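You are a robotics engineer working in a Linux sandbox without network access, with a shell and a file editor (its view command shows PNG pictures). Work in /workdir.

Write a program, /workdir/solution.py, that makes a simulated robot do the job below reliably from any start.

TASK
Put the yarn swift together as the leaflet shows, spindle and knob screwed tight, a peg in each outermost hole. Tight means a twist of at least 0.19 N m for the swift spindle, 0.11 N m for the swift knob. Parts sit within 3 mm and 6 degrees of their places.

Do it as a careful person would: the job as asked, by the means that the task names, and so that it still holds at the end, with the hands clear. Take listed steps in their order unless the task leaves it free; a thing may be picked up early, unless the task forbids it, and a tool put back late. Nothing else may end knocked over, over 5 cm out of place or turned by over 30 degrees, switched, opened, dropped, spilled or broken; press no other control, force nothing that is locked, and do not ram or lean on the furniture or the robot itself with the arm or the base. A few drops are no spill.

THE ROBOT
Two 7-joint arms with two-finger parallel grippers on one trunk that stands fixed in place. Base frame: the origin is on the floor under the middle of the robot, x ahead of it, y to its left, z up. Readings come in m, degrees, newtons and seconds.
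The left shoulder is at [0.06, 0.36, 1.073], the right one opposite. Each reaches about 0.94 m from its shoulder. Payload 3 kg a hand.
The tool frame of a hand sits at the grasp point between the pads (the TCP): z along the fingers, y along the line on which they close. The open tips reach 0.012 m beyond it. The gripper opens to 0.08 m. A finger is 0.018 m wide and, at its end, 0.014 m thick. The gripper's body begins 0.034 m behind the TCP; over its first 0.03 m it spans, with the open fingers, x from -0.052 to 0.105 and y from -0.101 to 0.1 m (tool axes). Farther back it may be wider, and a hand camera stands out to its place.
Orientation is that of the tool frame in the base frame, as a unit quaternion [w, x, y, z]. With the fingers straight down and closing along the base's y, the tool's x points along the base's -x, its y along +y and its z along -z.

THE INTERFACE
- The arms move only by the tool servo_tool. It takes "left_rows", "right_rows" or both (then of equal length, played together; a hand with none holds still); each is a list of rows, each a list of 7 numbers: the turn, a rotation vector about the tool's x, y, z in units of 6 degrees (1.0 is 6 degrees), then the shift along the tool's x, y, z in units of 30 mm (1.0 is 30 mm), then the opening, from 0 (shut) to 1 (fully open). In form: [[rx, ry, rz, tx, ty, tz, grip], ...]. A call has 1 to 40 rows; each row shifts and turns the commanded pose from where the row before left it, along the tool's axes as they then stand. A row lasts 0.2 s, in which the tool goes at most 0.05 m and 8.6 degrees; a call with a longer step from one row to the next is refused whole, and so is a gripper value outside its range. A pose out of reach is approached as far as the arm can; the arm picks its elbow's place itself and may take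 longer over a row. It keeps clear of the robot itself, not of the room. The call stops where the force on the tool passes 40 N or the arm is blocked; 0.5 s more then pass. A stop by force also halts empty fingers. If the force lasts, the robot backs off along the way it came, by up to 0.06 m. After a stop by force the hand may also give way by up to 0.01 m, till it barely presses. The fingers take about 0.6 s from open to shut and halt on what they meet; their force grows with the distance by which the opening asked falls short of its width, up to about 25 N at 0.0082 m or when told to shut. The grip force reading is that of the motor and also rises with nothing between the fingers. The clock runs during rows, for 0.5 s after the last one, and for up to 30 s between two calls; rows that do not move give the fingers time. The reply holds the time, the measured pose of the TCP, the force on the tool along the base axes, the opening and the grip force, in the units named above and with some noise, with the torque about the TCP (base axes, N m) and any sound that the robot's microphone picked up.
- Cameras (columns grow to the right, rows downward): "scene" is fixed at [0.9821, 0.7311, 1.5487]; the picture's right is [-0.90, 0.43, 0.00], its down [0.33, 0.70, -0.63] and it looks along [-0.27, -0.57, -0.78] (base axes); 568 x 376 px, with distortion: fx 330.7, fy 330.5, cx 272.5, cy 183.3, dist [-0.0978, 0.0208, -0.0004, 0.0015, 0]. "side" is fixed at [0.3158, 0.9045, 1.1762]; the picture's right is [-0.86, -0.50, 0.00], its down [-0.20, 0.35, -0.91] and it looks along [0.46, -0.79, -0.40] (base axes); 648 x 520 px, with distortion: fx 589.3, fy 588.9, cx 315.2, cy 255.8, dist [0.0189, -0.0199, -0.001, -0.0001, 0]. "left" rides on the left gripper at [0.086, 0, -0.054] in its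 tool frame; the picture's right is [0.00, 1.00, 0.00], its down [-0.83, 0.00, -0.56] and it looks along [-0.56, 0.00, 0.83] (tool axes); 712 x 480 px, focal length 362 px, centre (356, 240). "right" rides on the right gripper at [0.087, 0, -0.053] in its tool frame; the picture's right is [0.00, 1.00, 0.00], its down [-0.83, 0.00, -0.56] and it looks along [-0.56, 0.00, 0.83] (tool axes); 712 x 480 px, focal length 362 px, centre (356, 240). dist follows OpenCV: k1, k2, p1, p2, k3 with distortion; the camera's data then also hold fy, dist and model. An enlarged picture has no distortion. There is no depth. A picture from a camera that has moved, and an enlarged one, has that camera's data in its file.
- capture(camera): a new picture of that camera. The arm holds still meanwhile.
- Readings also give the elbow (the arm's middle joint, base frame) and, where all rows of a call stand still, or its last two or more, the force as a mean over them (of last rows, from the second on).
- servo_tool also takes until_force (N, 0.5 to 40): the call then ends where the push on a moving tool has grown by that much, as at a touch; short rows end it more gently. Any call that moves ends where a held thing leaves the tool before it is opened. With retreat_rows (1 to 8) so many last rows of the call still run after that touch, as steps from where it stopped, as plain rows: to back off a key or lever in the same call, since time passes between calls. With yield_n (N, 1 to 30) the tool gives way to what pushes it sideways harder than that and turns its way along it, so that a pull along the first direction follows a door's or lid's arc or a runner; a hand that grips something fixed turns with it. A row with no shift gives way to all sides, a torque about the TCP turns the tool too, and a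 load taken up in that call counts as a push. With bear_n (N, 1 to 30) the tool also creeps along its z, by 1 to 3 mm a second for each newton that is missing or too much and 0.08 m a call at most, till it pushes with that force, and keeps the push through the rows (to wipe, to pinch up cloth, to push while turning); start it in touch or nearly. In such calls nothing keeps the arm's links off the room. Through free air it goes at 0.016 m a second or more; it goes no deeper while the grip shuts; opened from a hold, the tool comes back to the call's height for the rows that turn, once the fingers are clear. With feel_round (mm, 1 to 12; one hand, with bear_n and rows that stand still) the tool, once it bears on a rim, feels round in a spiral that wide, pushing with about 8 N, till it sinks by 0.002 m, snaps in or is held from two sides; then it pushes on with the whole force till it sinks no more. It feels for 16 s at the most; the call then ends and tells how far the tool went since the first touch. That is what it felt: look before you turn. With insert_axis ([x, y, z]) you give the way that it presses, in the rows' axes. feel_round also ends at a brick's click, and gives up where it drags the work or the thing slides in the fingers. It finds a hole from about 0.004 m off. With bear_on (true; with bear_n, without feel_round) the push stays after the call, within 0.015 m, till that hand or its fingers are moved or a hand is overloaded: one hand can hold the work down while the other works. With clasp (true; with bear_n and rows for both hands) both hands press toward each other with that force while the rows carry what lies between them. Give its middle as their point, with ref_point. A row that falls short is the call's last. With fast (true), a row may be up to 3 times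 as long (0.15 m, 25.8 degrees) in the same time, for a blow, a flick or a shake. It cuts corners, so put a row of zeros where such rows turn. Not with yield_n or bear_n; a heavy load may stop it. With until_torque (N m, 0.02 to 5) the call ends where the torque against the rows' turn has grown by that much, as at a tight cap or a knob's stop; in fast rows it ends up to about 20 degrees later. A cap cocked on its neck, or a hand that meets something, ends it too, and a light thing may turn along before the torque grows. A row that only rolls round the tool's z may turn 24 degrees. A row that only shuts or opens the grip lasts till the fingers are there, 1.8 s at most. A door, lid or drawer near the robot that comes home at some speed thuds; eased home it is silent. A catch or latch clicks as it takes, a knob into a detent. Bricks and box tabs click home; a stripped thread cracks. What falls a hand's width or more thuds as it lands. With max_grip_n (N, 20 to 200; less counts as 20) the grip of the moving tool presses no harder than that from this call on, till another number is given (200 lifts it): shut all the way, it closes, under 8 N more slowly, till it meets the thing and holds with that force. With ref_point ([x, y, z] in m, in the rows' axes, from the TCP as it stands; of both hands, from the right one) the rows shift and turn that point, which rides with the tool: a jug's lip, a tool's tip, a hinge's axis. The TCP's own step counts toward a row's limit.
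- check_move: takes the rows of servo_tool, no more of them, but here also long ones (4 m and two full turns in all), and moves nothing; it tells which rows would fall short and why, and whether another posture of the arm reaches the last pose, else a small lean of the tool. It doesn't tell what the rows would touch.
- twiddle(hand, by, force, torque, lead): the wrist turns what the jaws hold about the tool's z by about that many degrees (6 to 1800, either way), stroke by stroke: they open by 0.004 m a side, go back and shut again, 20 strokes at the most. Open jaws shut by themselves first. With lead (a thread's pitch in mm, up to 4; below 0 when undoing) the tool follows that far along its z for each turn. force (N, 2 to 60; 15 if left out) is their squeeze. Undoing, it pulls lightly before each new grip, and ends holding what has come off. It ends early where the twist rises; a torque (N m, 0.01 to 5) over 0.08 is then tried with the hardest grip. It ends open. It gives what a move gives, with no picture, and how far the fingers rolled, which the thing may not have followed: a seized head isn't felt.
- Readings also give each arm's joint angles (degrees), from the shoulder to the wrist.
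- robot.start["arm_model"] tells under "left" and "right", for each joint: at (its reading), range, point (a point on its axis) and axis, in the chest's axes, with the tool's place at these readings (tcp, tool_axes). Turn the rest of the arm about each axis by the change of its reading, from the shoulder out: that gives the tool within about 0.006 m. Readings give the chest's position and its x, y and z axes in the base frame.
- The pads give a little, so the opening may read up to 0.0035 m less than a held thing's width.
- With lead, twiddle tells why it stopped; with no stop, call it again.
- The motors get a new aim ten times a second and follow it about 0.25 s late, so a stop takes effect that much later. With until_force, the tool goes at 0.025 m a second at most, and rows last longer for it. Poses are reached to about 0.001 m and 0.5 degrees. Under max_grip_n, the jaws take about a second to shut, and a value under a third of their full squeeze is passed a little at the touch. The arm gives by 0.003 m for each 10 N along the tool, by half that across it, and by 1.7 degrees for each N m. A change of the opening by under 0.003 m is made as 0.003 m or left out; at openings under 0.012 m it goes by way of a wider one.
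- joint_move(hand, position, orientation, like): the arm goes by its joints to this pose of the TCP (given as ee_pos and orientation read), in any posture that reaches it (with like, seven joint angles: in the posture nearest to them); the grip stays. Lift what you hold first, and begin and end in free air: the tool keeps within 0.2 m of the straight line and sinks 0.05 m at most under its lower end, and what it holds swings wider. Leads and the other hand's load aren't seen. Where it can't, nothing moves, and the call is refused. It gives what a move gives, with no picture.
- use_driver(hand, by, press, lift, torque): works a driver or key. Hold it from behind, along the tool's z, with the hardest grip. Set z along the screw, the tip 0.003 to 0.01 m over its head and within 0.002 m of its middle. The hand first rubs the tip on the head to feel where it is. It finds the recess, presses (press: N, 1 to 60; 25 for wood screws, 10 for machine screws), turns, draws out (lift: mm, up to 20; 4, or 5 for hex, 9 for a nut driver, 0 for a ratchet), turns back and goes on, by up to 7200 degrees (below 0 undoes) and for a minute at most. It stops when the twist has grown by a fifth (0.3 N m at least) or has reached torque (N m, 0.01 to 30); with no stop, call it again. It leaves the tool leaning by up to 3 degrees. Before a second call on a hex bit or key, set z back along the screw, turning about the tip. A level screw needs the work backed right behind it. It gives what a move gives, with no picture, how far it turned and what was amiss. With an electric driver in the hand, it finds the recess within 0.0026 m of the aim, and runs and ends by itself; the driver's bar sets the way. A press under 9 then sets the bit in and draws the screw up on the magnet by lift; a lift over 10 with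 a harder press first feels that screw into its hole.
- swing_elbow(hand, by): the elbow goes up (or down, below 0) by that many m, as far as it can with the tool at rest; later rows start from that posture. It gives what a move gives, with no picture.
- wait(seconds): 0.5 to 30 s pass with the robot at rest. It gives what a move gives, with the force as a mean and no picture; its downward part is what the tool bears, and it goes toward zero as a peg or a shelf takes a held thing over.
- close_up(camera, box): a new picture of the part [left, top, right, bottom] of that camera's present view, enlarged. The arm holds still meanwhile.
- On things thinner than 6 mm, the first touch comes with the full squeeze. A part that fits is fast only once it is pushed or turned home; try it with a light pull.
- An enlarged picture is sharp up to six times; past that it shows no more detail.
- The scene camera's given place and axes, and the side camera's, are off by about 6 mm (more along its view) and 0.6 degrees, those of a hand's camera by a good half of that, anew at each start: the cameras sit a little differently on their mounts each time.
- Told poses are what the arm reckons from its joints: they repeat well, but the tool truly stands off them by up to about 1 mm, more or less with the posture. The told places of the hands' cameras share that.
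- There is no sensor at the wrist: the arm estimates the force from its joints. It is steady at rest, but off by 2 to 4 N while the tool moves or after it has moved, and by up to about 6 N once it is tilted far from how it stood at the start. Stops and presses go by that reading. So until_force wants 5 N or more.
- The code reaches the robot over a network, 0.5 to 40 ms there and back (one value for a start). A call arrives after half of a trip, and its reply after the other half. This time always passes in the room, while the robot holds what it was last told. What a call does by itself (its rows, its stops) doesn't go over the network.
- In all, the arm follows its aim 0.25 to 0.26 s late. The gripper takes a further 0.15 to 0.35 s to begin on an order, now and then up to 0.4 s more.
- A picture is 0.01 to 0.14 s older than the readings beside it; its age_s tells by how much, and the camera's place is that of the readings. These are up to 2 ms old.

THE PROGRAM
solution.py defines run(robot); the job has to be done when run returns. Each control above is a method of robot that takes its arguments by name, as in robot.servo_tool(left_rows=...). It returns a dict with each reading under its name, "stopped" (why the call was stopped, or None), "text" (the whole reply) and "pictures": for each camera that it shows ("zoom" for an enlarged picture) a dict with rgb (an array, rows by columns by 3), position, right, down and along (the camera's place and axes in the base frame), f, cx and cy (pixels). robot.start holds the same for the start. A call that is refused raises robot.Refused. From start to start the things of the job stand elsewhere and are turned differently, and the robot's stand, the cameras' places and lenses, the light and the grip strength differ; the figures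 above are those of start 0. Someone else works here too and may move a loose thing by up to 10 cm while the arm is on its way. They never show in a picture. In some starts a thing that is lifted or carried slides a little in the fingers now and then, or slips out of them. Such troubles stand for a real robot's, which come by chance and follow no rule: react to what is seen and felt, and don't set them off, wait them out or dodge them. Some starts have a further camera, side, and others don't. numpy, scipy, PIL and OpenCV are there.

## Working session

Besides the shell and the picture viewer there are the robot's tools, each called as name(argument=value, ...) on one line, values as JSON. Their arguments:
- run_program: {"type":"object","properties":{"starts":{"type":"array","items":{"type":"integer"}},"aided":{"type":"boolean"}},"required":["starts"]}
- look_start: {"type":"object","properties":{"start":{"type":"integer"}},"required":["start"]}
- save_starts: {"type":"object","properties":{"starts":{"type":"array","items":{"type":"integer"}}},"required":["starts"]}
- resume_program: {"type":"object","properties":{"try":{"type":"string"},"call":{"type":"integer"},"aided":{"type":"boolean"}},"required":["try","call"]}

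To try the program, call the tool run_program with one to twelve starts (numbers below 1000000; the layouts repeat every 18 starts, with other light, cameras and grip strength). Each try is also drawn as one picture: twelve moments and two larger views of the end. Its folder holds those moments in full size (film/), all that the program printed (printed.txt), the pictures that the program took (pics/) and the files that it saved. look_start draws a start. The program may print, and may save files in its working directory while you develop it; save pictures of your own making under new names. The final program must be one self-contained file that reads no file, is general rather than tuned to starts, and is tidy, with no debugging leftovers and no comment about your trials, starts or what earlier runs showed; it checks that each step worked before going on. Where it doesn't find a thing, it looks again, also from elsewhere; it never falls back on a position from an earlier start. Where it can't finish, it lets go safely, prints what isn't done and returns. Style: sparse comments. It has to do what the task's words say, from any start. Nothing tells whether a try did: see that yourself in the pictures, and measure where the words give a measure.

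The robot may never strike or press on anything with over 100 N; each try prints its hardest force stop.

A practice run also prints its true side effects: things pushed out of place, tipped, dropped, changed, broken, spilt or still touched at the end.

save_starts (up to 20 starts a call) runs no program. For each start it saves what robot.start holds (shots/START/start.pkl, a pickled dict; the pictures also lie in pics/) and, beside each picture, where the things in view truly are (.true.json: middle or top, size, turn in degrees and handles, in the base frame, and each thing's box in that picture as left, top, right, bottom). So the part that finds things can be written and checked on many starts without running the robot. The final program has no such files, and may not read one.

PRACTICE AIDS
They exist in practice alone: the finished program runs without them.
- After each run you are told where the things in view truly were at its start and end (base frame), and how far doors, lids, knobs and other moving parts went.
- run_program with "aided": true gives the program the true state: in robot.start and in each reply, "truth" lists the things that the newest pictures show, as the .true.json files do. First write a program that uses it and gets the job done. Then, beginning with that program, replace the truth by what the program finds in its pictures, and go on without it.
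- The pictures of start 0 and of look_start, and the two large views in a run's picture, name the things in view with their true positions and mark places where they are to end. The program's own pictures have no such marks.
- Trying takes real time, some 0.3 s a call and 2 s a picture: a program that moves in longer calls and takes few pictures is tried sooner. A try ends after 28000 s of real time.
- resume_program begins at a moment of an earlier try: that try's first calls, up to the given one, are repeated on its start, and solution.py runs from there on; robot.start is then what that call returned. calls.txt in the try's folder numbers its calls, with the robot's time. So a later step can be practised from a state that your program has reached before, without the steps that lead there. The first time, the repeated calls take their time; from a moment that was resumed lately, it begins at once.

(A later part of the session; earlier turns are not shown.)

View /workdir/view/s.png

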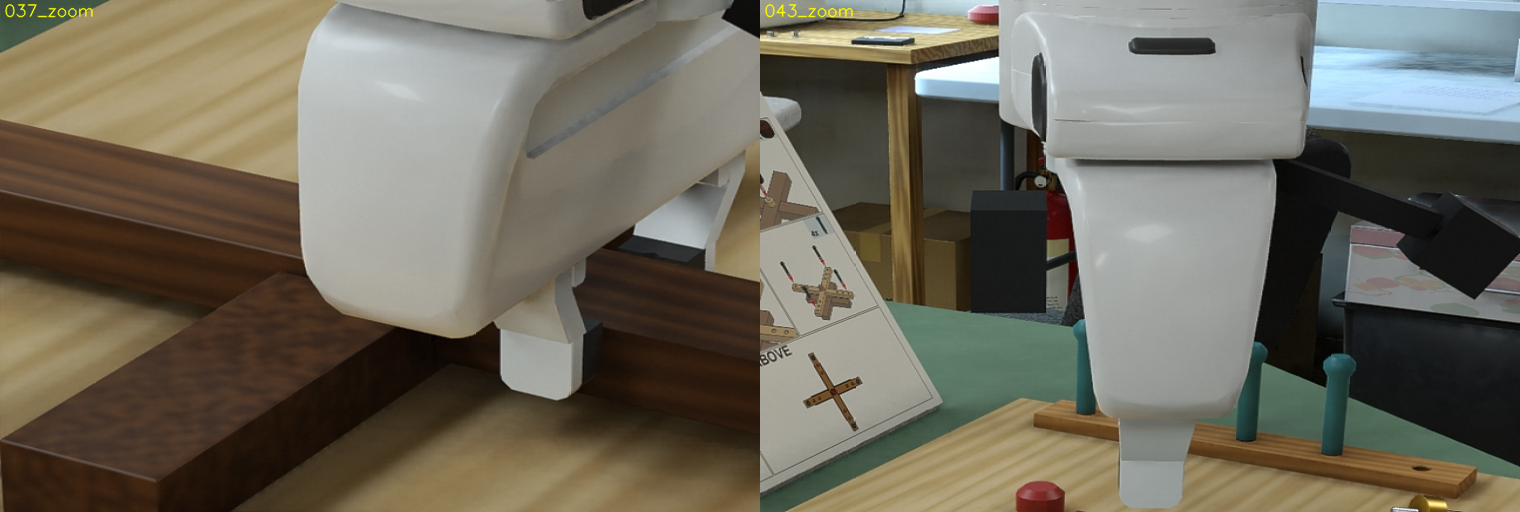

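```bash
cd /workdir; ls; ls dev dev/src; wc -l dev/src/*; cat dev/src/a_geom.py
```

```text
dev
pics
runs
shots
solution.py
start0
view
dev:
exp1.py
exp2.py
exp3.py
kin.py
layouts.py
lib0.py
logged.py
off.py
sheet.py
short.sh
src
t1.py
t10.py
t11.py
t2.py
t3.py
t4.py
t5.py
t6.py
t7.py
t8.py
t9.py

dev/src:
a_geom.py
b_see.py
b_see2.py
c_arm.py
d_plan.py
e_scene.py
f_job.py
  251 dev/src/a_geom.py
  216 dev/src/b_see.py
  154 dev/src/b_see2.py
  156 dev/src/c_arm.py
  100 dev/src/d_plan.py
  150 dev/src/e_scene.py
  440 dev/src/f_job.py
 1467 total
"""Assembles the table yarn swift: look, plan a grasp, place, check, and try again where needed."""
import itertools
from collections import namedtuple

import cv2
import numpy as np
from scipy.spatial.transform import Rotation

MM = 0.001
X, Y, Z = np.eye(3)
SIGNS = np.array(list(itertools.product((-1, 1), repeat=3)))
TOP = 0.729  # height of the board's face


class Trouble(Exception):
    """A step went wrong in a way that a new attempt may put right."""


# ---------------------------------------------------------------- poses

def pose(R=np.eye(3), p=(0, 0, 0)):
    T = np.eye(4)
    T[:3, :3], T[:3, 3] = R, p
    return T


def shift(x=0.0, y=0.0, z=0.0):
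    return pose(p=(x, y, z))


def turn(axis, degrees):
    return pose(Rotation.from_rotvec(unit(axis) * np.radians(degrees)).as_matrix())


def twist(xi):
    return pose(Rotation.from_rotvec(xi[3:]).as_matrix(), xi[:3])


def about(point, T):
    return shift(*point) @ T @ shift(*-np.asarray(point))


def unit(v):
    v = np.asarray(v, float)
    return v / (np.linalg.norm(v, axis=-1, keepdims=True) + 1e-12)


def carry(T, points):
    return points @ T[:3, :3].T + T[:3, 3]


def heading(T):
    return np.degrees(np.arctan2(T[1, 0], T[0, 0]))


def lean(T):
    return np.degrees(np.arccos(np.clip(T[2, 2], -1, 1)))


def wrap(degrees, period=360):
    return (degrees + period / 2) % period - period / 2


def swing(a, b):
    """The shortest rotation that takes direction a to direction b."""
    axis = np.cross(a, b)
    angle = np.degrees(np.arctan2(np.linalg.norm(axis), a @ b))
    return turn(axis if np.linalg.norm(axis) > 1e-9 else Y, angle)


def flat(x, y, z, degrees=0.0):
    return shift(x, y, z) @ turn(Z, degrees)


inv, norm = np.linalg.inv, np.linalg.norm
DOWN = turn(Y, 180)


# ---------------------------------------------------------------- shapes (given in mm)

def span(x0, x1, y0, y1, z0, z1):
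    """A box as (pose of its middle, half sizes)."""
    lo, hi = np.array([x0, y0, z0]) * MM, np.array([x1, y1, z1]) * MM
    return shift(*(lo + hi) / 2), np.abs(hi - lo) / 2


def line(a, b):
    a, b = np.array(a) * MM, np.array(b) * MM
    n = max(2, int(norm(b - a) / MM))
    t = (np.arange(n)[:, None] + 0.5) / n
    return a + t * (b - a), np.tile((b - a) / n, (n, 1))


def circle(x, z, r, y=0):
    n = max(40, int(6.3 * r))
    a = np.arange(n) * 2 * np.pi / n
    c, s = np.cos(a), np.sin(a)
    return (np.column_stack([x + r * c, y + r * s, z + 0 * a]) * MM,
            np.column_stack([-s, c, 0 * a]) * (2 * np.pi * r * MM / n))


def prism(outline, y0, y1):
    """The edges of an x-z outline drawn out along y."""
    edges = []
    for (xa, za), (xb, zb) in zip(outline, outline[1:] + outline[:1]):
        edges += [line((xa, y, za), (xb, y, zb)) for y in (y0, y1)]
        edges.append(line((xa, y0, za), (xa, y1, za)))
    return edges


class Shape:
    """Boxes and a turned profile, with the edges that a camera can see of them.

    The profile runs upward as (radius, height, sides); sunk lowers what hides, so that bevels stay in view."""

    def __init__(self, boxes=(), edges=(), profile=(), creases=True, sunk=0):
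        self.profile, self.creases, self.sunk = np.array(profile, float).reshape(-1, 3) * [MM, MM, 1], creases, sunk * MM
        self.boxes, self.bulk = list(boxes), list(boxes)
        self.points, self.steps = (np.vstack([e[i] for e in edges] + [np.zeros((0, 3))]) for i in (0, 1))
        for (r0, z0, _), (r1, z1, _) in zip(profile, profile[1:]):
            r = max(r0, r1)
            if z1 - z0 > 2.5 and r > 11:
                T, half = span(-r, r, -0.42 * r, 0.42 * r, z0, z1)
                self.bulk += [(turn(Z, a) @ T, half) for a in (0, 45, 90, 135)]
            elif z1 - z0 > 2.5:
                self.bulk.append(span(-r, r, -r, r, z0, z1))
        self.corners = np.vstack([carry(T, SIGNS * half) for T, half in self.bulk])
        if len(profile):
            a = np.arange(0, 2 * np.pi, np.pi / 6)
            self.corners = np.vstack([np.column_stack([r * np.cos(a), r * np.sin(a), z + 0 * a]) for r, z, _ in self.profile])

    def edges(self, eye):
        if len(self.profile) == 0:
            return self.points, self.steps
        r, z, sides = self.profile.T[..., None]
        a = np.arange(48) * np.pi / 24
        r = r * np.cos(np.pi / sides) / np.cos((a + np.pi / sides) % (2 * np.pi / sides) - np.pi / sides)
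        mesh = np.stack([r * np.cos(a), r * np.sin(a), z + 0 * a], -1)
        ahead = np.roll(mesh, -1, 1)
        normals = np.cross(ahead[:-1] - mesh[1:], ahead[1:] - mesh[:-1])
        facing = (normals * (eye - mesh[:-1])).sum(-1) > 0
        rim = facing[:-1] | facing[1:] if self.creases else facing[:-1] ^ facing[1:]
        limb = (facing ^ np.roll(facing, 1, 1)) & (np.diff(z, axis=0) > 0)
        start, end = np.vstack([mesh[1:-1][rim], mesh[:-1][limb]]), np.vstack([ahead[1:-1][rim], mesh[1:][limb]])
        count = np.ceil(norm(end - start, axis=1) / (0.6 * MM)).astype(int)
        steps = np.repeat((end - start) / count[:, None], count, 0)
        place = np.arange(count.sum()) - np.repeat(np.cumsum(count) - count, count) + 0.5
        return np.vstack([self.points, np.repeat(start, count, 0) + steps * place[:, None]]), np.vstack([self.steps, steps])

    def hides(self, points, eye, skin):
        """Which of the points (in the shape's axes) it hides from the eye, when grown by skin."""
        ray = eye - points
        ray = np.where(np.abs(ray) < 1e-9, 1e-9, ray)
        hidden = np.zeros(len(points), bool)
        for T, half in self.boxes:
            lo, hi = T[:3, 3] - half - skin, T[:3, 3] + half + skin - self.sunk * Z
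            a, b = (lo - points) / ray, (hi - points) / ray
            hidden |= np.maximum(np.minimum(a, b).max(1), 0) < np.minimum(np.maximum(a, b).min(1), 1)
        square, cross = (ray[:, :2] ** 2).sum(1), (ray[:, :2] * points[:, :2]).sum(1)
        for (r0, z0, sides), (r1, z1, _) in zip(self.profile, self.profile[1:]):
            if z1 - z0 > 2 * MM:
                r = min(r0, r1) * np.cos(np.pi / sides) + skin
                room = cross ** 2 - square * ((points[:, :2] ** 2).sum(1) - r ** 2)
                root = np.sqrt(np.maximum(room, 0))
                a, b = (z0 - skin - points[:, 2]) / ray[:, 2], (z1 + skin - points[:, 2]) / ray[:, 2]
                enter = np.maximum(np.maximum((-cross - root) / square, np.minimum(a, b)), 0)
                hidden |= (room > 0) & (enter < np.minimum(np.minimum((root - cross) / square, np.maximum(a, b)), 1))
        return hidden


def bar(length, width, height, up, circles, sunk=0):
    """A bar with a halving notch in its middle, opening up (1) or down (-1)."""
    l, w, h, n = length / 2, width / 2, up * height / 2, width / 2 + 0.4
    outline = [(-l, -h), (l, -h), (l, h), (n + 1.1, h), (n, 0), (-n, 0), (-n - 1.1, h), (-l, h)]
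    boxes = [span(-l, l, -w, w, -h, 0), span(-l, -n - 1, -w, w, -h, h), span(n + 1, l, -w, w, -h, h)]
    return Shape(boxes, prism(outline, -w, w) + [circle(*c) for c in circles], sunk=sunk)


def slab(length, width, z0, z1):
    l, w = length / 2, width / 2
    return Shape([span(-l, l, -w, w, z0, z1)], prism([(-l, z0), (l, z0), (l, z1), (-l, z1)], -w, w))


def turned(*points, faceted=(), **options):
    """A turned shape from (radius, height) pairs; those radii that are in faceted have twelve sides."""
    points = [(0, points[0][1]), *points, (0, points[-1][1])]
    return Shape(profile=[(r, z, 12 if r in faceted else 48) for r, z in points], **options)


PEG_HOLES = [(s * x, z, r) for s in (-1, 1) for x in (90, 125, 160) for z, r in ((9, 6.3), (8, 5.3))]
SHAPES = {
    'base': bar(260, 40, 22, 1, [(0, 0, 5.9), (0, 0, 3.1)]),
    'foot': bar(260, 40, 22, -1, [(0, 11, 3.9)]),
    'lower arm': bar(360, 32, 18, 1, PEG_HOLES + [(0, 0, 4.5)], 1.0),
    'upper arm': bar(360, 32, 18, -1, PEG_HOLES + [(0, 9, 4.5)], 1.0),
    'spindle': turned((2, -38.3), (2.9, -37), (2.9, -22.3), (13, -21.9), (13, -8.8), (4, -8.3), (4, 30), (2.9, 31),
                      (2.9, 36.6), (2, 38.3), faceted=(13,)),
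    'ring': turned((18, -10), (18, 10), edges=[circle(0, z, 4.5) for z in (-10, 10)]),
    'knob': turned((12, -11), (15, -8), (15, 5.5), (10, 11), faceted=(10, 12, 15)),
    'peg': turned((3.5, -45), (4.8, -43), (4.8, -33), (7, -33), (7, 29), (10, 35), (10, 40), (6, 45), creases=False),
    'board': slab(390, 740, -9, 0),
    'rack': slab(300, 40, 0, 12),
    'pads': Shape([span(0, 0, 0, 0, 99, 99)], [line(np.multiply(a, (1, s, 1)), np.multiply(b, (1, s, 1))) for s in (-1, 1) for a, b in (
        ((8, 42, 10.15), (8, 52, 10.15)), ((8.8, 41, -5.5), (8.8, 48, -5.5)), ((-8.8, 41, -5.5), (-8.8, 46, -5.5)),
        ((-8.8, 40, -5), (-8.8, 40, 0)), ((8.8, 49.25, -5), (8.8, 49.25, 7)), ((8.8, 54.2, -5), (8.8, 54.2, 7)))]),
}


def along_bar(length, y, z):
    return np.array([(s * x, k * y, z) for s in (-1, 1) for k in (-1, 1) for x in range(30, length // 2, 10)]) * MM


COLOURS = {  # each kind's colour, and points that show it
    'base': ('walnut', along_bar(260, 10, 8)), 'foot': ('walnut', along_bar(260, 10, 8)),
    'lower arm': ('beech', along_bar(360, 10, 8)), 'upper arm': ('beech', along_bar(360, 10, 8)),
    'ring': ('walnut', circle(0, 5, 11)[0][::4]), 'knob': ('red', circle(0, 4, 7)[0][::4]),
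    'spindle': ('brass', circle(0, -15.3, 9)[0][::4]), 'peg': ('teal', line((0, 0, -28), (0, 0, 42))[0][::4]),
}
BARS = ('base', 'foot', 'lower arm', 'upper arm')
TWINS = {'base': 'foot', 'foot': 'base', 'lower arm': 'upper arm', 'upper arm': 'lower arm'}
COLLAR = np.array([0, 0, -15.3]) * MM


class Part:
    def __init__(self, kind, T=None):
        self.kind, self.shape, self.T = kind, SHAPES[kind], T
        self.lay = T  # where it last lay

    @property
    def p(self):
        return self.T[:3, 3]


def fingers(opening):
    w, boxes = opening / MM / 2, []
    for s in (-1, 1):
        boxes += [span(-9, 9, s * w, s * (w + 14), -6, 12), span(-10, 10, s * w, s * (w + 20), -18, -6),
                  span(-10.5, 10.5, s * w, s * (w + 27), -34, -18)]
    return boxes


PALM = [span(-23, 23, -103, 103, -50, -32), span(-34, 34, -105, 105, -100, -44), span(-54, 0, -38, 38, -98, -52),
        span(20, 108, -28, 28, -78, -32), span(-48, 48, -48, 48, -250, -100)]


def placed(boxes, T):
    return [(T @ B, half) for B, half in boxes]


def bulk(parts):
    return [box for part in parts if part.T is not None for box in placed(part.shape.bulk, part.T)]
```

```bash
cd /workdir; cat dev/src/b_see.py dev/src/b_see2.py
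```

```text
# ---------------------------------------------------------------- fitting shapes to pictures

def camera_pose(picture):
    R = Rotation.from_matrix(np.column_stack([picture[k] for k in ('right', 'down', 'along')]))
    return pose(R.as_matrix(), picture['position'])


class View:
    def __init__(self, picture, arm):
        self.arm, self.opening = arm, arm.opening
        self.rgb = cv2.GaussianBlur(np.asarray(picture['rgb'], np.float32), (0, 0), 0.6)
        self.told = camera_pose(picture)
        self.tool = self.told @ inv(arm.mount)
        self.f, self.centre = picture['f'], np.array([picture['cx'], picture['cy']]) - 0.5
        self.size = np.array(self.rgb.shape[1::-1])
        self.fix, self.maps, self.tints = np.eye(4), None, None

    @property
    def T(self):
        return self.fix @ self.told @ self.arm.lens

    def project(self, points):
        q = carry(inv(self.T), points)
        return self.centre + self.f * q[..., :2] / np.maximum(q[..., 2:], 1e-3), q[..., 2]

    def slopes(self, points):
        """How the pixels of these points go with their places: n x 2 x 3."""
        q = carry(inv(self.T), points)
        R = self.T[:3, :3].T
        return (R[:2] - q[:, :2, None] / q[:, 2:, None] * R[2]) * (self.f / q[:, 2:, None])

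    def ground(self, pixels, z):
        ray = np.column_stack([(np.atleast_2d(pixels) - self.centre) / self.f, np.ones(len(np.atleast_2d(pixels)))])
        ray = ray @ self.T[:3, :3].T
        return self.T[:3, 3] + ray * ((z - self.T[2, 3]) / np.minimum(ray[:, 2:], -1e-3))

    def sample(self, image, pixels):
        pixels = pixels.astype(np.float32)
        if not pixels.size:
            return np.zeros(pixels.shape[:-1] + image.shape[2:], np.float32)
        return cv2.remap(image, pixels[..., 0], pixels[..., 1], cv2.INTER_LINEAR, borderMode=cv2.BORDER_REPLICATE)

    def open_to(self, points, parts, own=()):
        """Which points are in the picture and behind neither the hand nor any of the parts."""
        pixels, depth = self.project(points)
        seen = (depth > 0.02) & ((pixels > 3) & (pixels < self.size - 4)).all(1)
        covers = [(Shape(fingers(self.opening + MM)), self.fix @ self.tool, MM)] * all(p.kind != 'pads' for p in own)
        covers += [(p.shape, p.T, -0.2 * MM) for p in {*parts, *own} if p.T is not None]
        for shape, T, skin in covers:
            back, at = inv(T), np.flatnonzero(seen)
            seen[at] = ~shape.hides(carry(back, points[at]), carry(back, self.T[:3, 3]), skin)
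        return seen

    def edges(self, group, others):
        """Points about 3 px apart on the group's visible edges, and the edges' normals in the picture."""
        found = [p.shape.edges(carry(inv(p.T), self.T[:3, 3])) for p in group]
        points = np.vstack([carry(p.T, e[0]) for p, e in zip(group, found)])
        steps = np.vstack([e[1] @ p.T[:3, :3].T for p, e in zip(group, found)])
        along = self.project(points + steps)[0] - self.project(points)[0]
        keep = np.diff(np.cumsum(np.minimum(norm(along, axis=1) / 3, 1)) // 1, prepend=0) > 0
        keep[keep] = self.open_to(points[keep], others, group)
        return points[keep], unit(along[keep])[:, ::-1] * [1, -1]

    def free_of(self, parts):
        """A mask of the pixels that neither the fingers nor the parts cover."""
        mask = np.ones(self.size[::-1], np.uint8)
        for T, half in placed(fingers(self.opening), self.fix @ self.tool) + bulk(parts):
            pixels, depth = self.project(carry(T, SIGNS * (half + 2 * MM)))
            if depth.min() > 0.01:
                cv2.fillConvexPoly(mask, cv2.convexHull(pixels.astype(np.int32)), 0)
        return mask

    def tint(self, name):
        """Which pixels have this colour, judged against the colour of the board."""
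        if self.tints is None:
            log = np.log((cv2.GaussianBlur(self.rgb, (0, 0), 0.8) + 6) / (self.arm.white + 6))
            light, warm, yellow = log.mean(2), log[..., 0] - log[..., 1], log[..., 1] - log[..., 2]
            red, brass = (warm - 0.6 * yellow > 0.42) & (warm > 0.33), (yellow - warm > 0.42) & (warm > -0.1)
            walnut = ((warm - 0.75 * yellow > 0.075) & (light < -0.17) | (light < -1) & (warm > 0)) & ~red & ~brass
            beech = (warm + 0.12 * light > 0.045) & (light > -0.8) & ~walnut & ~red & ~brass
            self.tints = {'red': red, 'brass': brass, 'walnut': walnut, 'beech': beech, 'teal': warm < -0.5}
        return self.tints[name].astype(np.float32)

    def edge_maps(self):
        """How much each pixel looks like a sharp edge, for eight directions."""
        if self.maps is None:
            gx, gy = (cv2.Sobel(self.rgb, cv2.CV_32F, *d, scale=1 / 8) for d in ((1, 0), (0, 1)))
            light = cv2.GaussianBlur(self.rgb.mean(2), (0, 0), 3) + 25
            self.maps = []
            for a in np.arange(8) * np.pi / 8:
                g = contrast(gx * np.float32(np.cos(a)) + gy * np.float32(np.sin(a))) / light
                g = g * g / (g * g + 0.035 ** 2)
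                self.maps.append(cv2.GaussianBlur(g, (0, 0), 0.8) - cv2.GaussianBlur(g, (0, 0), 5) * 0.7)
            self.maps = np.array(self.maps)
        return self.maps

    def offsets(self, points, normals, reach):
        """For each point, how far along its normal the picture's edge lies, and how clear that is."""
        s = np.arange(-reach - 2, reach + 2.01, 0.5)
        line_ = self.project(points)[0][:, None] + s[:, None] * normals[:, None]
        side = (normals[:, ::-1] * [1, -1])[:, None]
        colour = sum(self.sample(self.rgb, line_ + k * side) for k in (-1.2, 0, 1.2)) / 3
        g = contrast(colour[:, 4:] - colour[:, :-4]) / 2
        s, rows = s[2:-2], np.arange(len(points))
        g /= colour.mean((1, 2))[:, None] + 25
        peak = (g[:, 1:-1] >= g[:, :-2]) & (g[:, 1:-1] > g[:, 2:])
        clear = g[:, 1:-1] / (g[:, 1:-1] + 0.04)
        i = np.argmax(peak * clear * np.exp(-(s[1:-1] / reach) ** 2), axis=1)
        a, b, c = g[rows, i], g[rows, i + 1], g[rows, i + 2]
        offset = s[i + 1] + 0.25 * np.clip((a - c) / np.minimum(a - 2 * b + c, -1e-9), -2, 2)
        return offset, peak[rows, i] * b ** 2 / (b ** 2 + 0.025 ** 2)


def contrast(change):
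    """Size of a change of colour; a change of hue counts for more than one of brightness."""
    grey = change.mean(-1)
    return np.sqrt(grey ** 2 + 3 * ((change - grey[..., None]) ** 2).mean(-1))


class Body:
    """Parts that move as one in a fit, free by sigma (mm and degrees) along and about a frame's axes."""

    def __init__(self, parts, sigma, frame=None):
        self.parts = parts
        self.frame = shift(*parts[0].p) if frame is None else frame
        self.sigma = np.r_[np.array(sigma[:3]) * MM, np.radians(sigma[3:])] + 1e-7
        self.first, self.xi = [p.T for p in parts], np.zeros(6)

    def move(self, step):
        self.xi = self.xi + step
        for part, T in zip(self.parts, self.first):
            part.T = self.frame @ twist(self.xi) @ inv(self.frame) @ T

    def levers(self, points):
        return levers(self.frame @ shift(*self.xi[:3]), points)


def levers(frame, points):
    """How points go with a small shift and turn in the frame's axes: n x 3 x 6."""
    axes = frame[:3, :3].T
    turns = np.cross(axes[None], (points - frame[:3, 3])[:, None])
    return np.concatenate([np.broadcast_to(axes, turns.shape), turns], 1).transpose(0, 2, 1)


def search(body, views, others, reach):
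    """Tries shifts and turns up to reach (mm and degrees) and keeps the one that fits the edges best."""
    reach = np.r_[np.array(reach[:3]) * MM, np.radians(reach[3:])]
    sets = []
    for view in views:
        points, normals = view.edges(body.parts, others)
        pick = slice(None, None, 1 + len(points) // 350)
        points, normals = points[pick], normals[pick]
        if len(points):
            bins = np.round(np.arctan2(normals[:, 1], normals[:, 0]) * 8 / np.pi).astype(int) % 8
            sets.append((view, view.project(points)[0], view.slopes(points) @ body.levers(points), bins))
    if not sets:
        return 0.0
    rate = np.sqrt(np.mean(np.vstack([(s[2] ** 2).sum(1) for s in sets]), axis=0))
    pitch = 1.6
    while np.prod(2 * np.ceil(reach * rate / pitch) + 1) > 30000:
        pitch *= 1.1
    grid = [np.linspace(-r, r, 2 * int(np.ceil(r * k / pitch)) + 1) for r, k in zip(reach, rate)]
    trials = np.stack(np.meshgrid(*grid, indexing='ij'), -1).reshape(-1, 6).astype(np.float32)
    score = np.zeros(len(trials))
    for view, pixels, slope, bins in sets:
        maps = view.edge_maps()
        for i in range(0, len(trials), 3000):
            u, v = (np.clip(trials[i:i + 3000] @ slope[:, k].T.astype(np.float32) + (pixels[:, k] + 0.5).astype(np.float32),
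                            0, view.size[k] - 1).astype(np.int32) for k in (0, 1))
            score[i:i + 3000] += maps[bins, v, u].sum(1)
    score *= 1 - 0.04 * ((trials / (reach + 1e-9)) ** 2).sum(1)
    body.move(trials[np.argmax(score)])
    return score.max() / (10 + sum(len(s[1]) for s in sets))


def fit(body, views, others, reaches=(4, 3, 2)):
    """Settles the body on the edges in the views. Returns its edge points and how well each found an edge."""
    prior = body.sigma ** -2.0
    for reach in reaches:
        found = []
        for view in views:
            points, normals = view.edges(body.parts, others)
            if len(points):
                slope = (normals[:, None] @ view.slopes(points) @ body.levers(points))[:, 0]
                found.append((points, slope, *view.offsets(points, normals, reach)))
        if not found:
            return np.zeros((0, 3)), np.zeros(0)
        points, J, gaps, clear = (np.concatenate(column) for column in zip(*found))
        step = np.zeros(6)
        for scale in np.geomspace(reach, reach / 3.5, 6):
            weight = clear / (1 + ((gaps - J @ step) / scale) ** 2) ** 2 / 4
            step = np.linalg.solve((J.T * weight) @ J + np.diag(prior), J.T @ (weight * gaps) - prior * body.xi)
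        body.move(step)
    return points, clear * (np.abs(gaps - J @ step) < 1.3)


def refine(body, views, others):
    """Fits the body to the whole picture and then to its enlargements as well."""
    hits = fit(body, views[:1], others)[1]
    return fit(body, views, others, (6, 4, 3))[1] if len(views) > 1 else hits


def share(hits, fewest=12):
    return hits.sum() / max(len(hits), fewest)


def colour_share(part, views, others):
    name, core = COLOURS[part.kind]
    points, hits = carry(part.T, core), [np.zeros(0)]
    for view in views:
        seen = points[view.open_to(points, [p for p in others if p is not part])]
        if len(seen):
            hits.append(view.sample(view.tint(name), view.project(seen)[0][None])[0])
    return share(np.concatenate(hits), 2)


# ---------------------------------------------------------------- finding things

def top_map(views, image_of, middle, z, half, cell):
    """The mean of the views' images as seen from above on the plane z (rows go along y)."""
    ticks = np.arange(-half, half, cell)
    points = np.stack(np.broadcast_arrays(middle[0] + ticks, middle[1] + ticks[:, None], z), -1)
    total = weight = 0
    for view in views:
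        image, mask = image_of(view)
        pixels, depth = view.project(points)
        valid = view.sample(mask, pixels) * (depth > 0) * ((pixels > 0) & (pixels < view.size - 1)).all(-1)
        total, weight = total + valid * view.sample(image, pixels), weight + valid
    return (total / np.maximum(weight, 1)).astype(np.float32)


def rectangles(image, middle, cell, size, rim, headings, count):
    """The places and headings where a rectangle stands out most from its rim."""
    n, inner = len(image), [2 * int(s / cell / 2) + 1 for s in size]
    outer, peaks = [k + 2 * round(rim / cell) for k in inner], []
    for angle in headings:
        M = cv2.getRotationMatrix2D((n / 2, n / 2), float(angle), 1)
        turned_ = cv2.warpAffine(image, M, (n, n))
        inside, whole = (cv2.boxFilter(turned_, -1, tuple(k), normalize=False, borderType=cv2.BORDER_CONSTANT)
                         for k in (inner, outer))
        score = inside / np.prod(inner) - 0.7 * (whole - inside) / (np.prod(outer) - np.prod(inner))
        for _ in range(count):
            _, best, _, (u, v) = cv2.minMaxLoc(score)
            peaks.append((best, middle[:2] + (cv2.invertAffineTransform(M) @ [u, v, 1] - n / 2) * cell, angle))
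            cv2.rectangle(score, (u - inner[0] // 2, v - inner[1] // 2), (u + inner[0] // 2, v + inner[1] // 2), -9, -1)
    kept = []
    for best, p, angle in sorted(peaks, key=lambda peak: -peak[0]):
        apart = [np.abs(carry(inv(flat(*q, 0, a)), np.r_[p, 0]))[:2] > np.array(size) * 0.7 for _, q, a in kept]
        if all(d.any() or abs(wrap(angle - k[2], 180)) > 30 for d, k in zip(apart, kept)) and len(kept) < count:
            kept.append((best, p, angle))
    return kept


def find_board(views):
    def warmth(view):
        log = np.log(view.rgb + 6)
        bright = view.rgb[..., 1] > 0.6 * np.percentile(view.rgb[..., 1], 85)
        warm = log[..., 0] - log[..., 1]
        return np.clip(warm - np.percentile(warm[bright], 75) + 0.15, -0.12, 0.12) * bright, view.free_of([])
    middle = np.array([0.75, 0.1])
    image = top_map(views, warmth, middle, TOP, 0.7, 4 * MM)
    _, p, angle = rectangles(image, middle, 4 * MM, (0.39, 0.74), 0.02, np.arange(-20, 20.1, 1), 1)[0]
    return flat(*p, TOP, angle)


def anchor(view, parts, others):
    """Corrects the view's camera so that the parts, taken as one, fit its picture."""
    body = Body(parts, (8, 8, 8, 0.5, 0.5, 1), shift(*view.ground(view.centre, TOP)[0]))
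    search(body, [view], others, (14, 14, 12, 0, 0, 0))
    score = share(fit(body, [view], others, (8, 6, 4, 3, 2))[1])
    view.fix = body.frame @ inv(twist(body.xi)) @ inv(body.frame) @ view.fix
    body.move(-body.xi)
    return score


def calibrate(view):
    """Finds how the camera sits on its mount from the open finger pads, and returns how well they fit."""
    pads = Part('pads', view.tool)
    body = Body([pads], (5, 5, 5, 0.3, 0.3, 0.3), view.tool)
    search(body, [view], [], (11, 11, 13, 0, 0, 0))
    score = share(fit(body, [view], [], (4, 3, 2, 2))[1])
    if score > 0.7:
        view.arm.lens = inv(view.told) @ view.tool @ inv(pads.T) @ view.T
    return score


def pivot(part):
    """A frame at the part's thick place: upright, with x along it if it lies."""
    axis = part.T[:3, 0 if part.kind in BARS else 2]
    return flat(*carry(part.T, COLLAR * (part.kind == 'spindle')), np.degrees(np.arctan2(axis[1], axis[0])))


def rest_height(kind, R):
    return TOP - (SHAPES[kind].corners @ R[2, :3]).min()


def locate(part, views, others, reach=6):
    """Refits a loose part within reach (mm) of where it is thought to be, and returns how well it fits."""
    facets = 15 * (part.kind in ('knob', 'spindle'))
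    if part.kind in BARS:
        search(Body([part], (9,) * 6, pivot(part)), views, others, (reach, reach, 0, 0, 0, reach / 2))
        score = share(fit(Body([part], (3, 3, 0.7, 0.1, 0.1, 2), pivot(part)), views, others)[1], 40)
        return score * min(1, colour_share(part, views, others) / 0.4)
    lying = 45 < lean(part.T) < 135
    search(Body([part], (9,) * 6, pivot(part)), views, others, (reach, reach, 0, 0, reach * lying, 1.5 * reach * lying))
    if facets:
        search(Body([part], (9,) * 6, part.T), views, others, (0, 0, 0, 0, 0, facets))
    steady = 2 if part.kind == 'peg' else 8
    score = share(fit(Body([part], (3, 3, 2, 9, 9, 9) if lying else (3, 3, 2, steady, steady, facets), pivot(part)), views, others)[1])
    if lean(part.T) < 7 and part.kind in ('ring', 'knob'):
        part.T = flat(*part.p, heading(part.T))
        score = share(fit(Body([part], (2, 2, 1, 0.1, 0.1, facets)), views, others)[1])
    return score * min(1, colour_share(part, views, others) / 0.5)


def overhang(board, points):
    return norm(np.maximum(np.abs(carry(inv(board.T), points)[..., :2]) - (0.195, 0.37), 0), axis=-1)


def patches(kind, views, others, board, size, headings, count):
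    """Places on and round the board where the kind's colour fills a rectangle of this size."""
    ticks = np.arange(-0.55, 0.55, 2.5 * MM)
    near = overhang(board, board.p + np.stack(np.broadcast_arrays(ticks, ticks[:, None], 0), -1))
    image = top_map(views, lambda v: (v.tint(COLOURS[kind][0]), v.free_of(others)), board.p, TOP + 0.013, 0.55, 2.5 * MM)
    image *= np.clip(1 - near / 0.16, 0, 1)
    return [(p, a) for strength, p, a in rectangles(image, board.p, 2.5 * MM, size, 0.015, headings, count) if strength > 0.12]


def find_bar(kind, views, others, board):
    size, best = np.ptp(SHAPES[kind].corners, axis=0), (0.0, None)
    for p, angle in patches(kind, views, others, board, size[:2], np.arange(0, 180, 2), 4):
        trials = [Part(k, flat(*p, TOP + size[2] / 2, angle)) for k in (kind, TWINS[kind])]
        search(Body(trials[:1], (9,) * 6, pivot(trials[0])), views, others, (45, 18, 0, 0, 0, 2))
        score, detail = locate(trials[0], views, others, 4) - 2 * overhang(board, trials[0].p), []
        trials[1].T = trials[0].T
        for trial in trials:
            points, hits = fit(Body([trial], (0.1,) * 6), views, others, (2,))
            detail.append(share(hits[norm(points - trial.p, axis=1) < 0.8 * size[1]], 30))
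        if detail[0] > detail[1] and score > best[0]:
            best = score, trials[0].T
    return best


def stances(kind):
    """The ways in which a small part may rest, as rotations."""
    def around(tilts, step):
        return [turn(Z, a) @ turn(Y, tilt) for tilt in tilts for a in range(0, 360, step)]
    return {'spindle': around([102], 15), 'peg': around([87], 15),
            'ring': [np.eye(4)] + around([28], 45) + around([90], 20)[:9],
            'knob': [np.eye(4), turn(X, 180)] + around([28], 45) + around([90], 30)}[kind]


def find_small(kind, views, others, board, sockets=()):
    """The best pose for a small part: at a patch of its colour, or standing in one of the sockets."""
    guesses, side = list(sockets), {'spindle': 0.018, 'peg': 0.014}.get(kind, 0.03)
    for spot, _ in patches(kind, views, others, board, (side, side), [0], 4):
        trials = [Part(kind, flat(*(spot - carry(R, COLOURS[kind][1].mean(0))[:2]),
                                  rest_height(kind, R) - 0.004 * (0 < lean(R) < 45)) @ R) for R in stances(kind)]
        reach = (30 if kind == 'peg' else 9, 9, 0, 0, 0, 0)
        scores = [search(Body([t], (9,) * 6, pivot(t)), views, others, reach) for t in trials]
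        guesses += [trials[k].T for k in {0, *np.argsort(scores)[-3:]}]
    best = 0.0, None
    for T in guesses:
        trial = Part(kind, T)
        score = locate(trial, views, others, 4) - 2 * overhang(board, trial.p)
        score += 0.06 * (lean(trial.T) < 1 and score > 0.5)
        best = max(best, (score, trial.T), key=lambda b: b[0])
    return best
```

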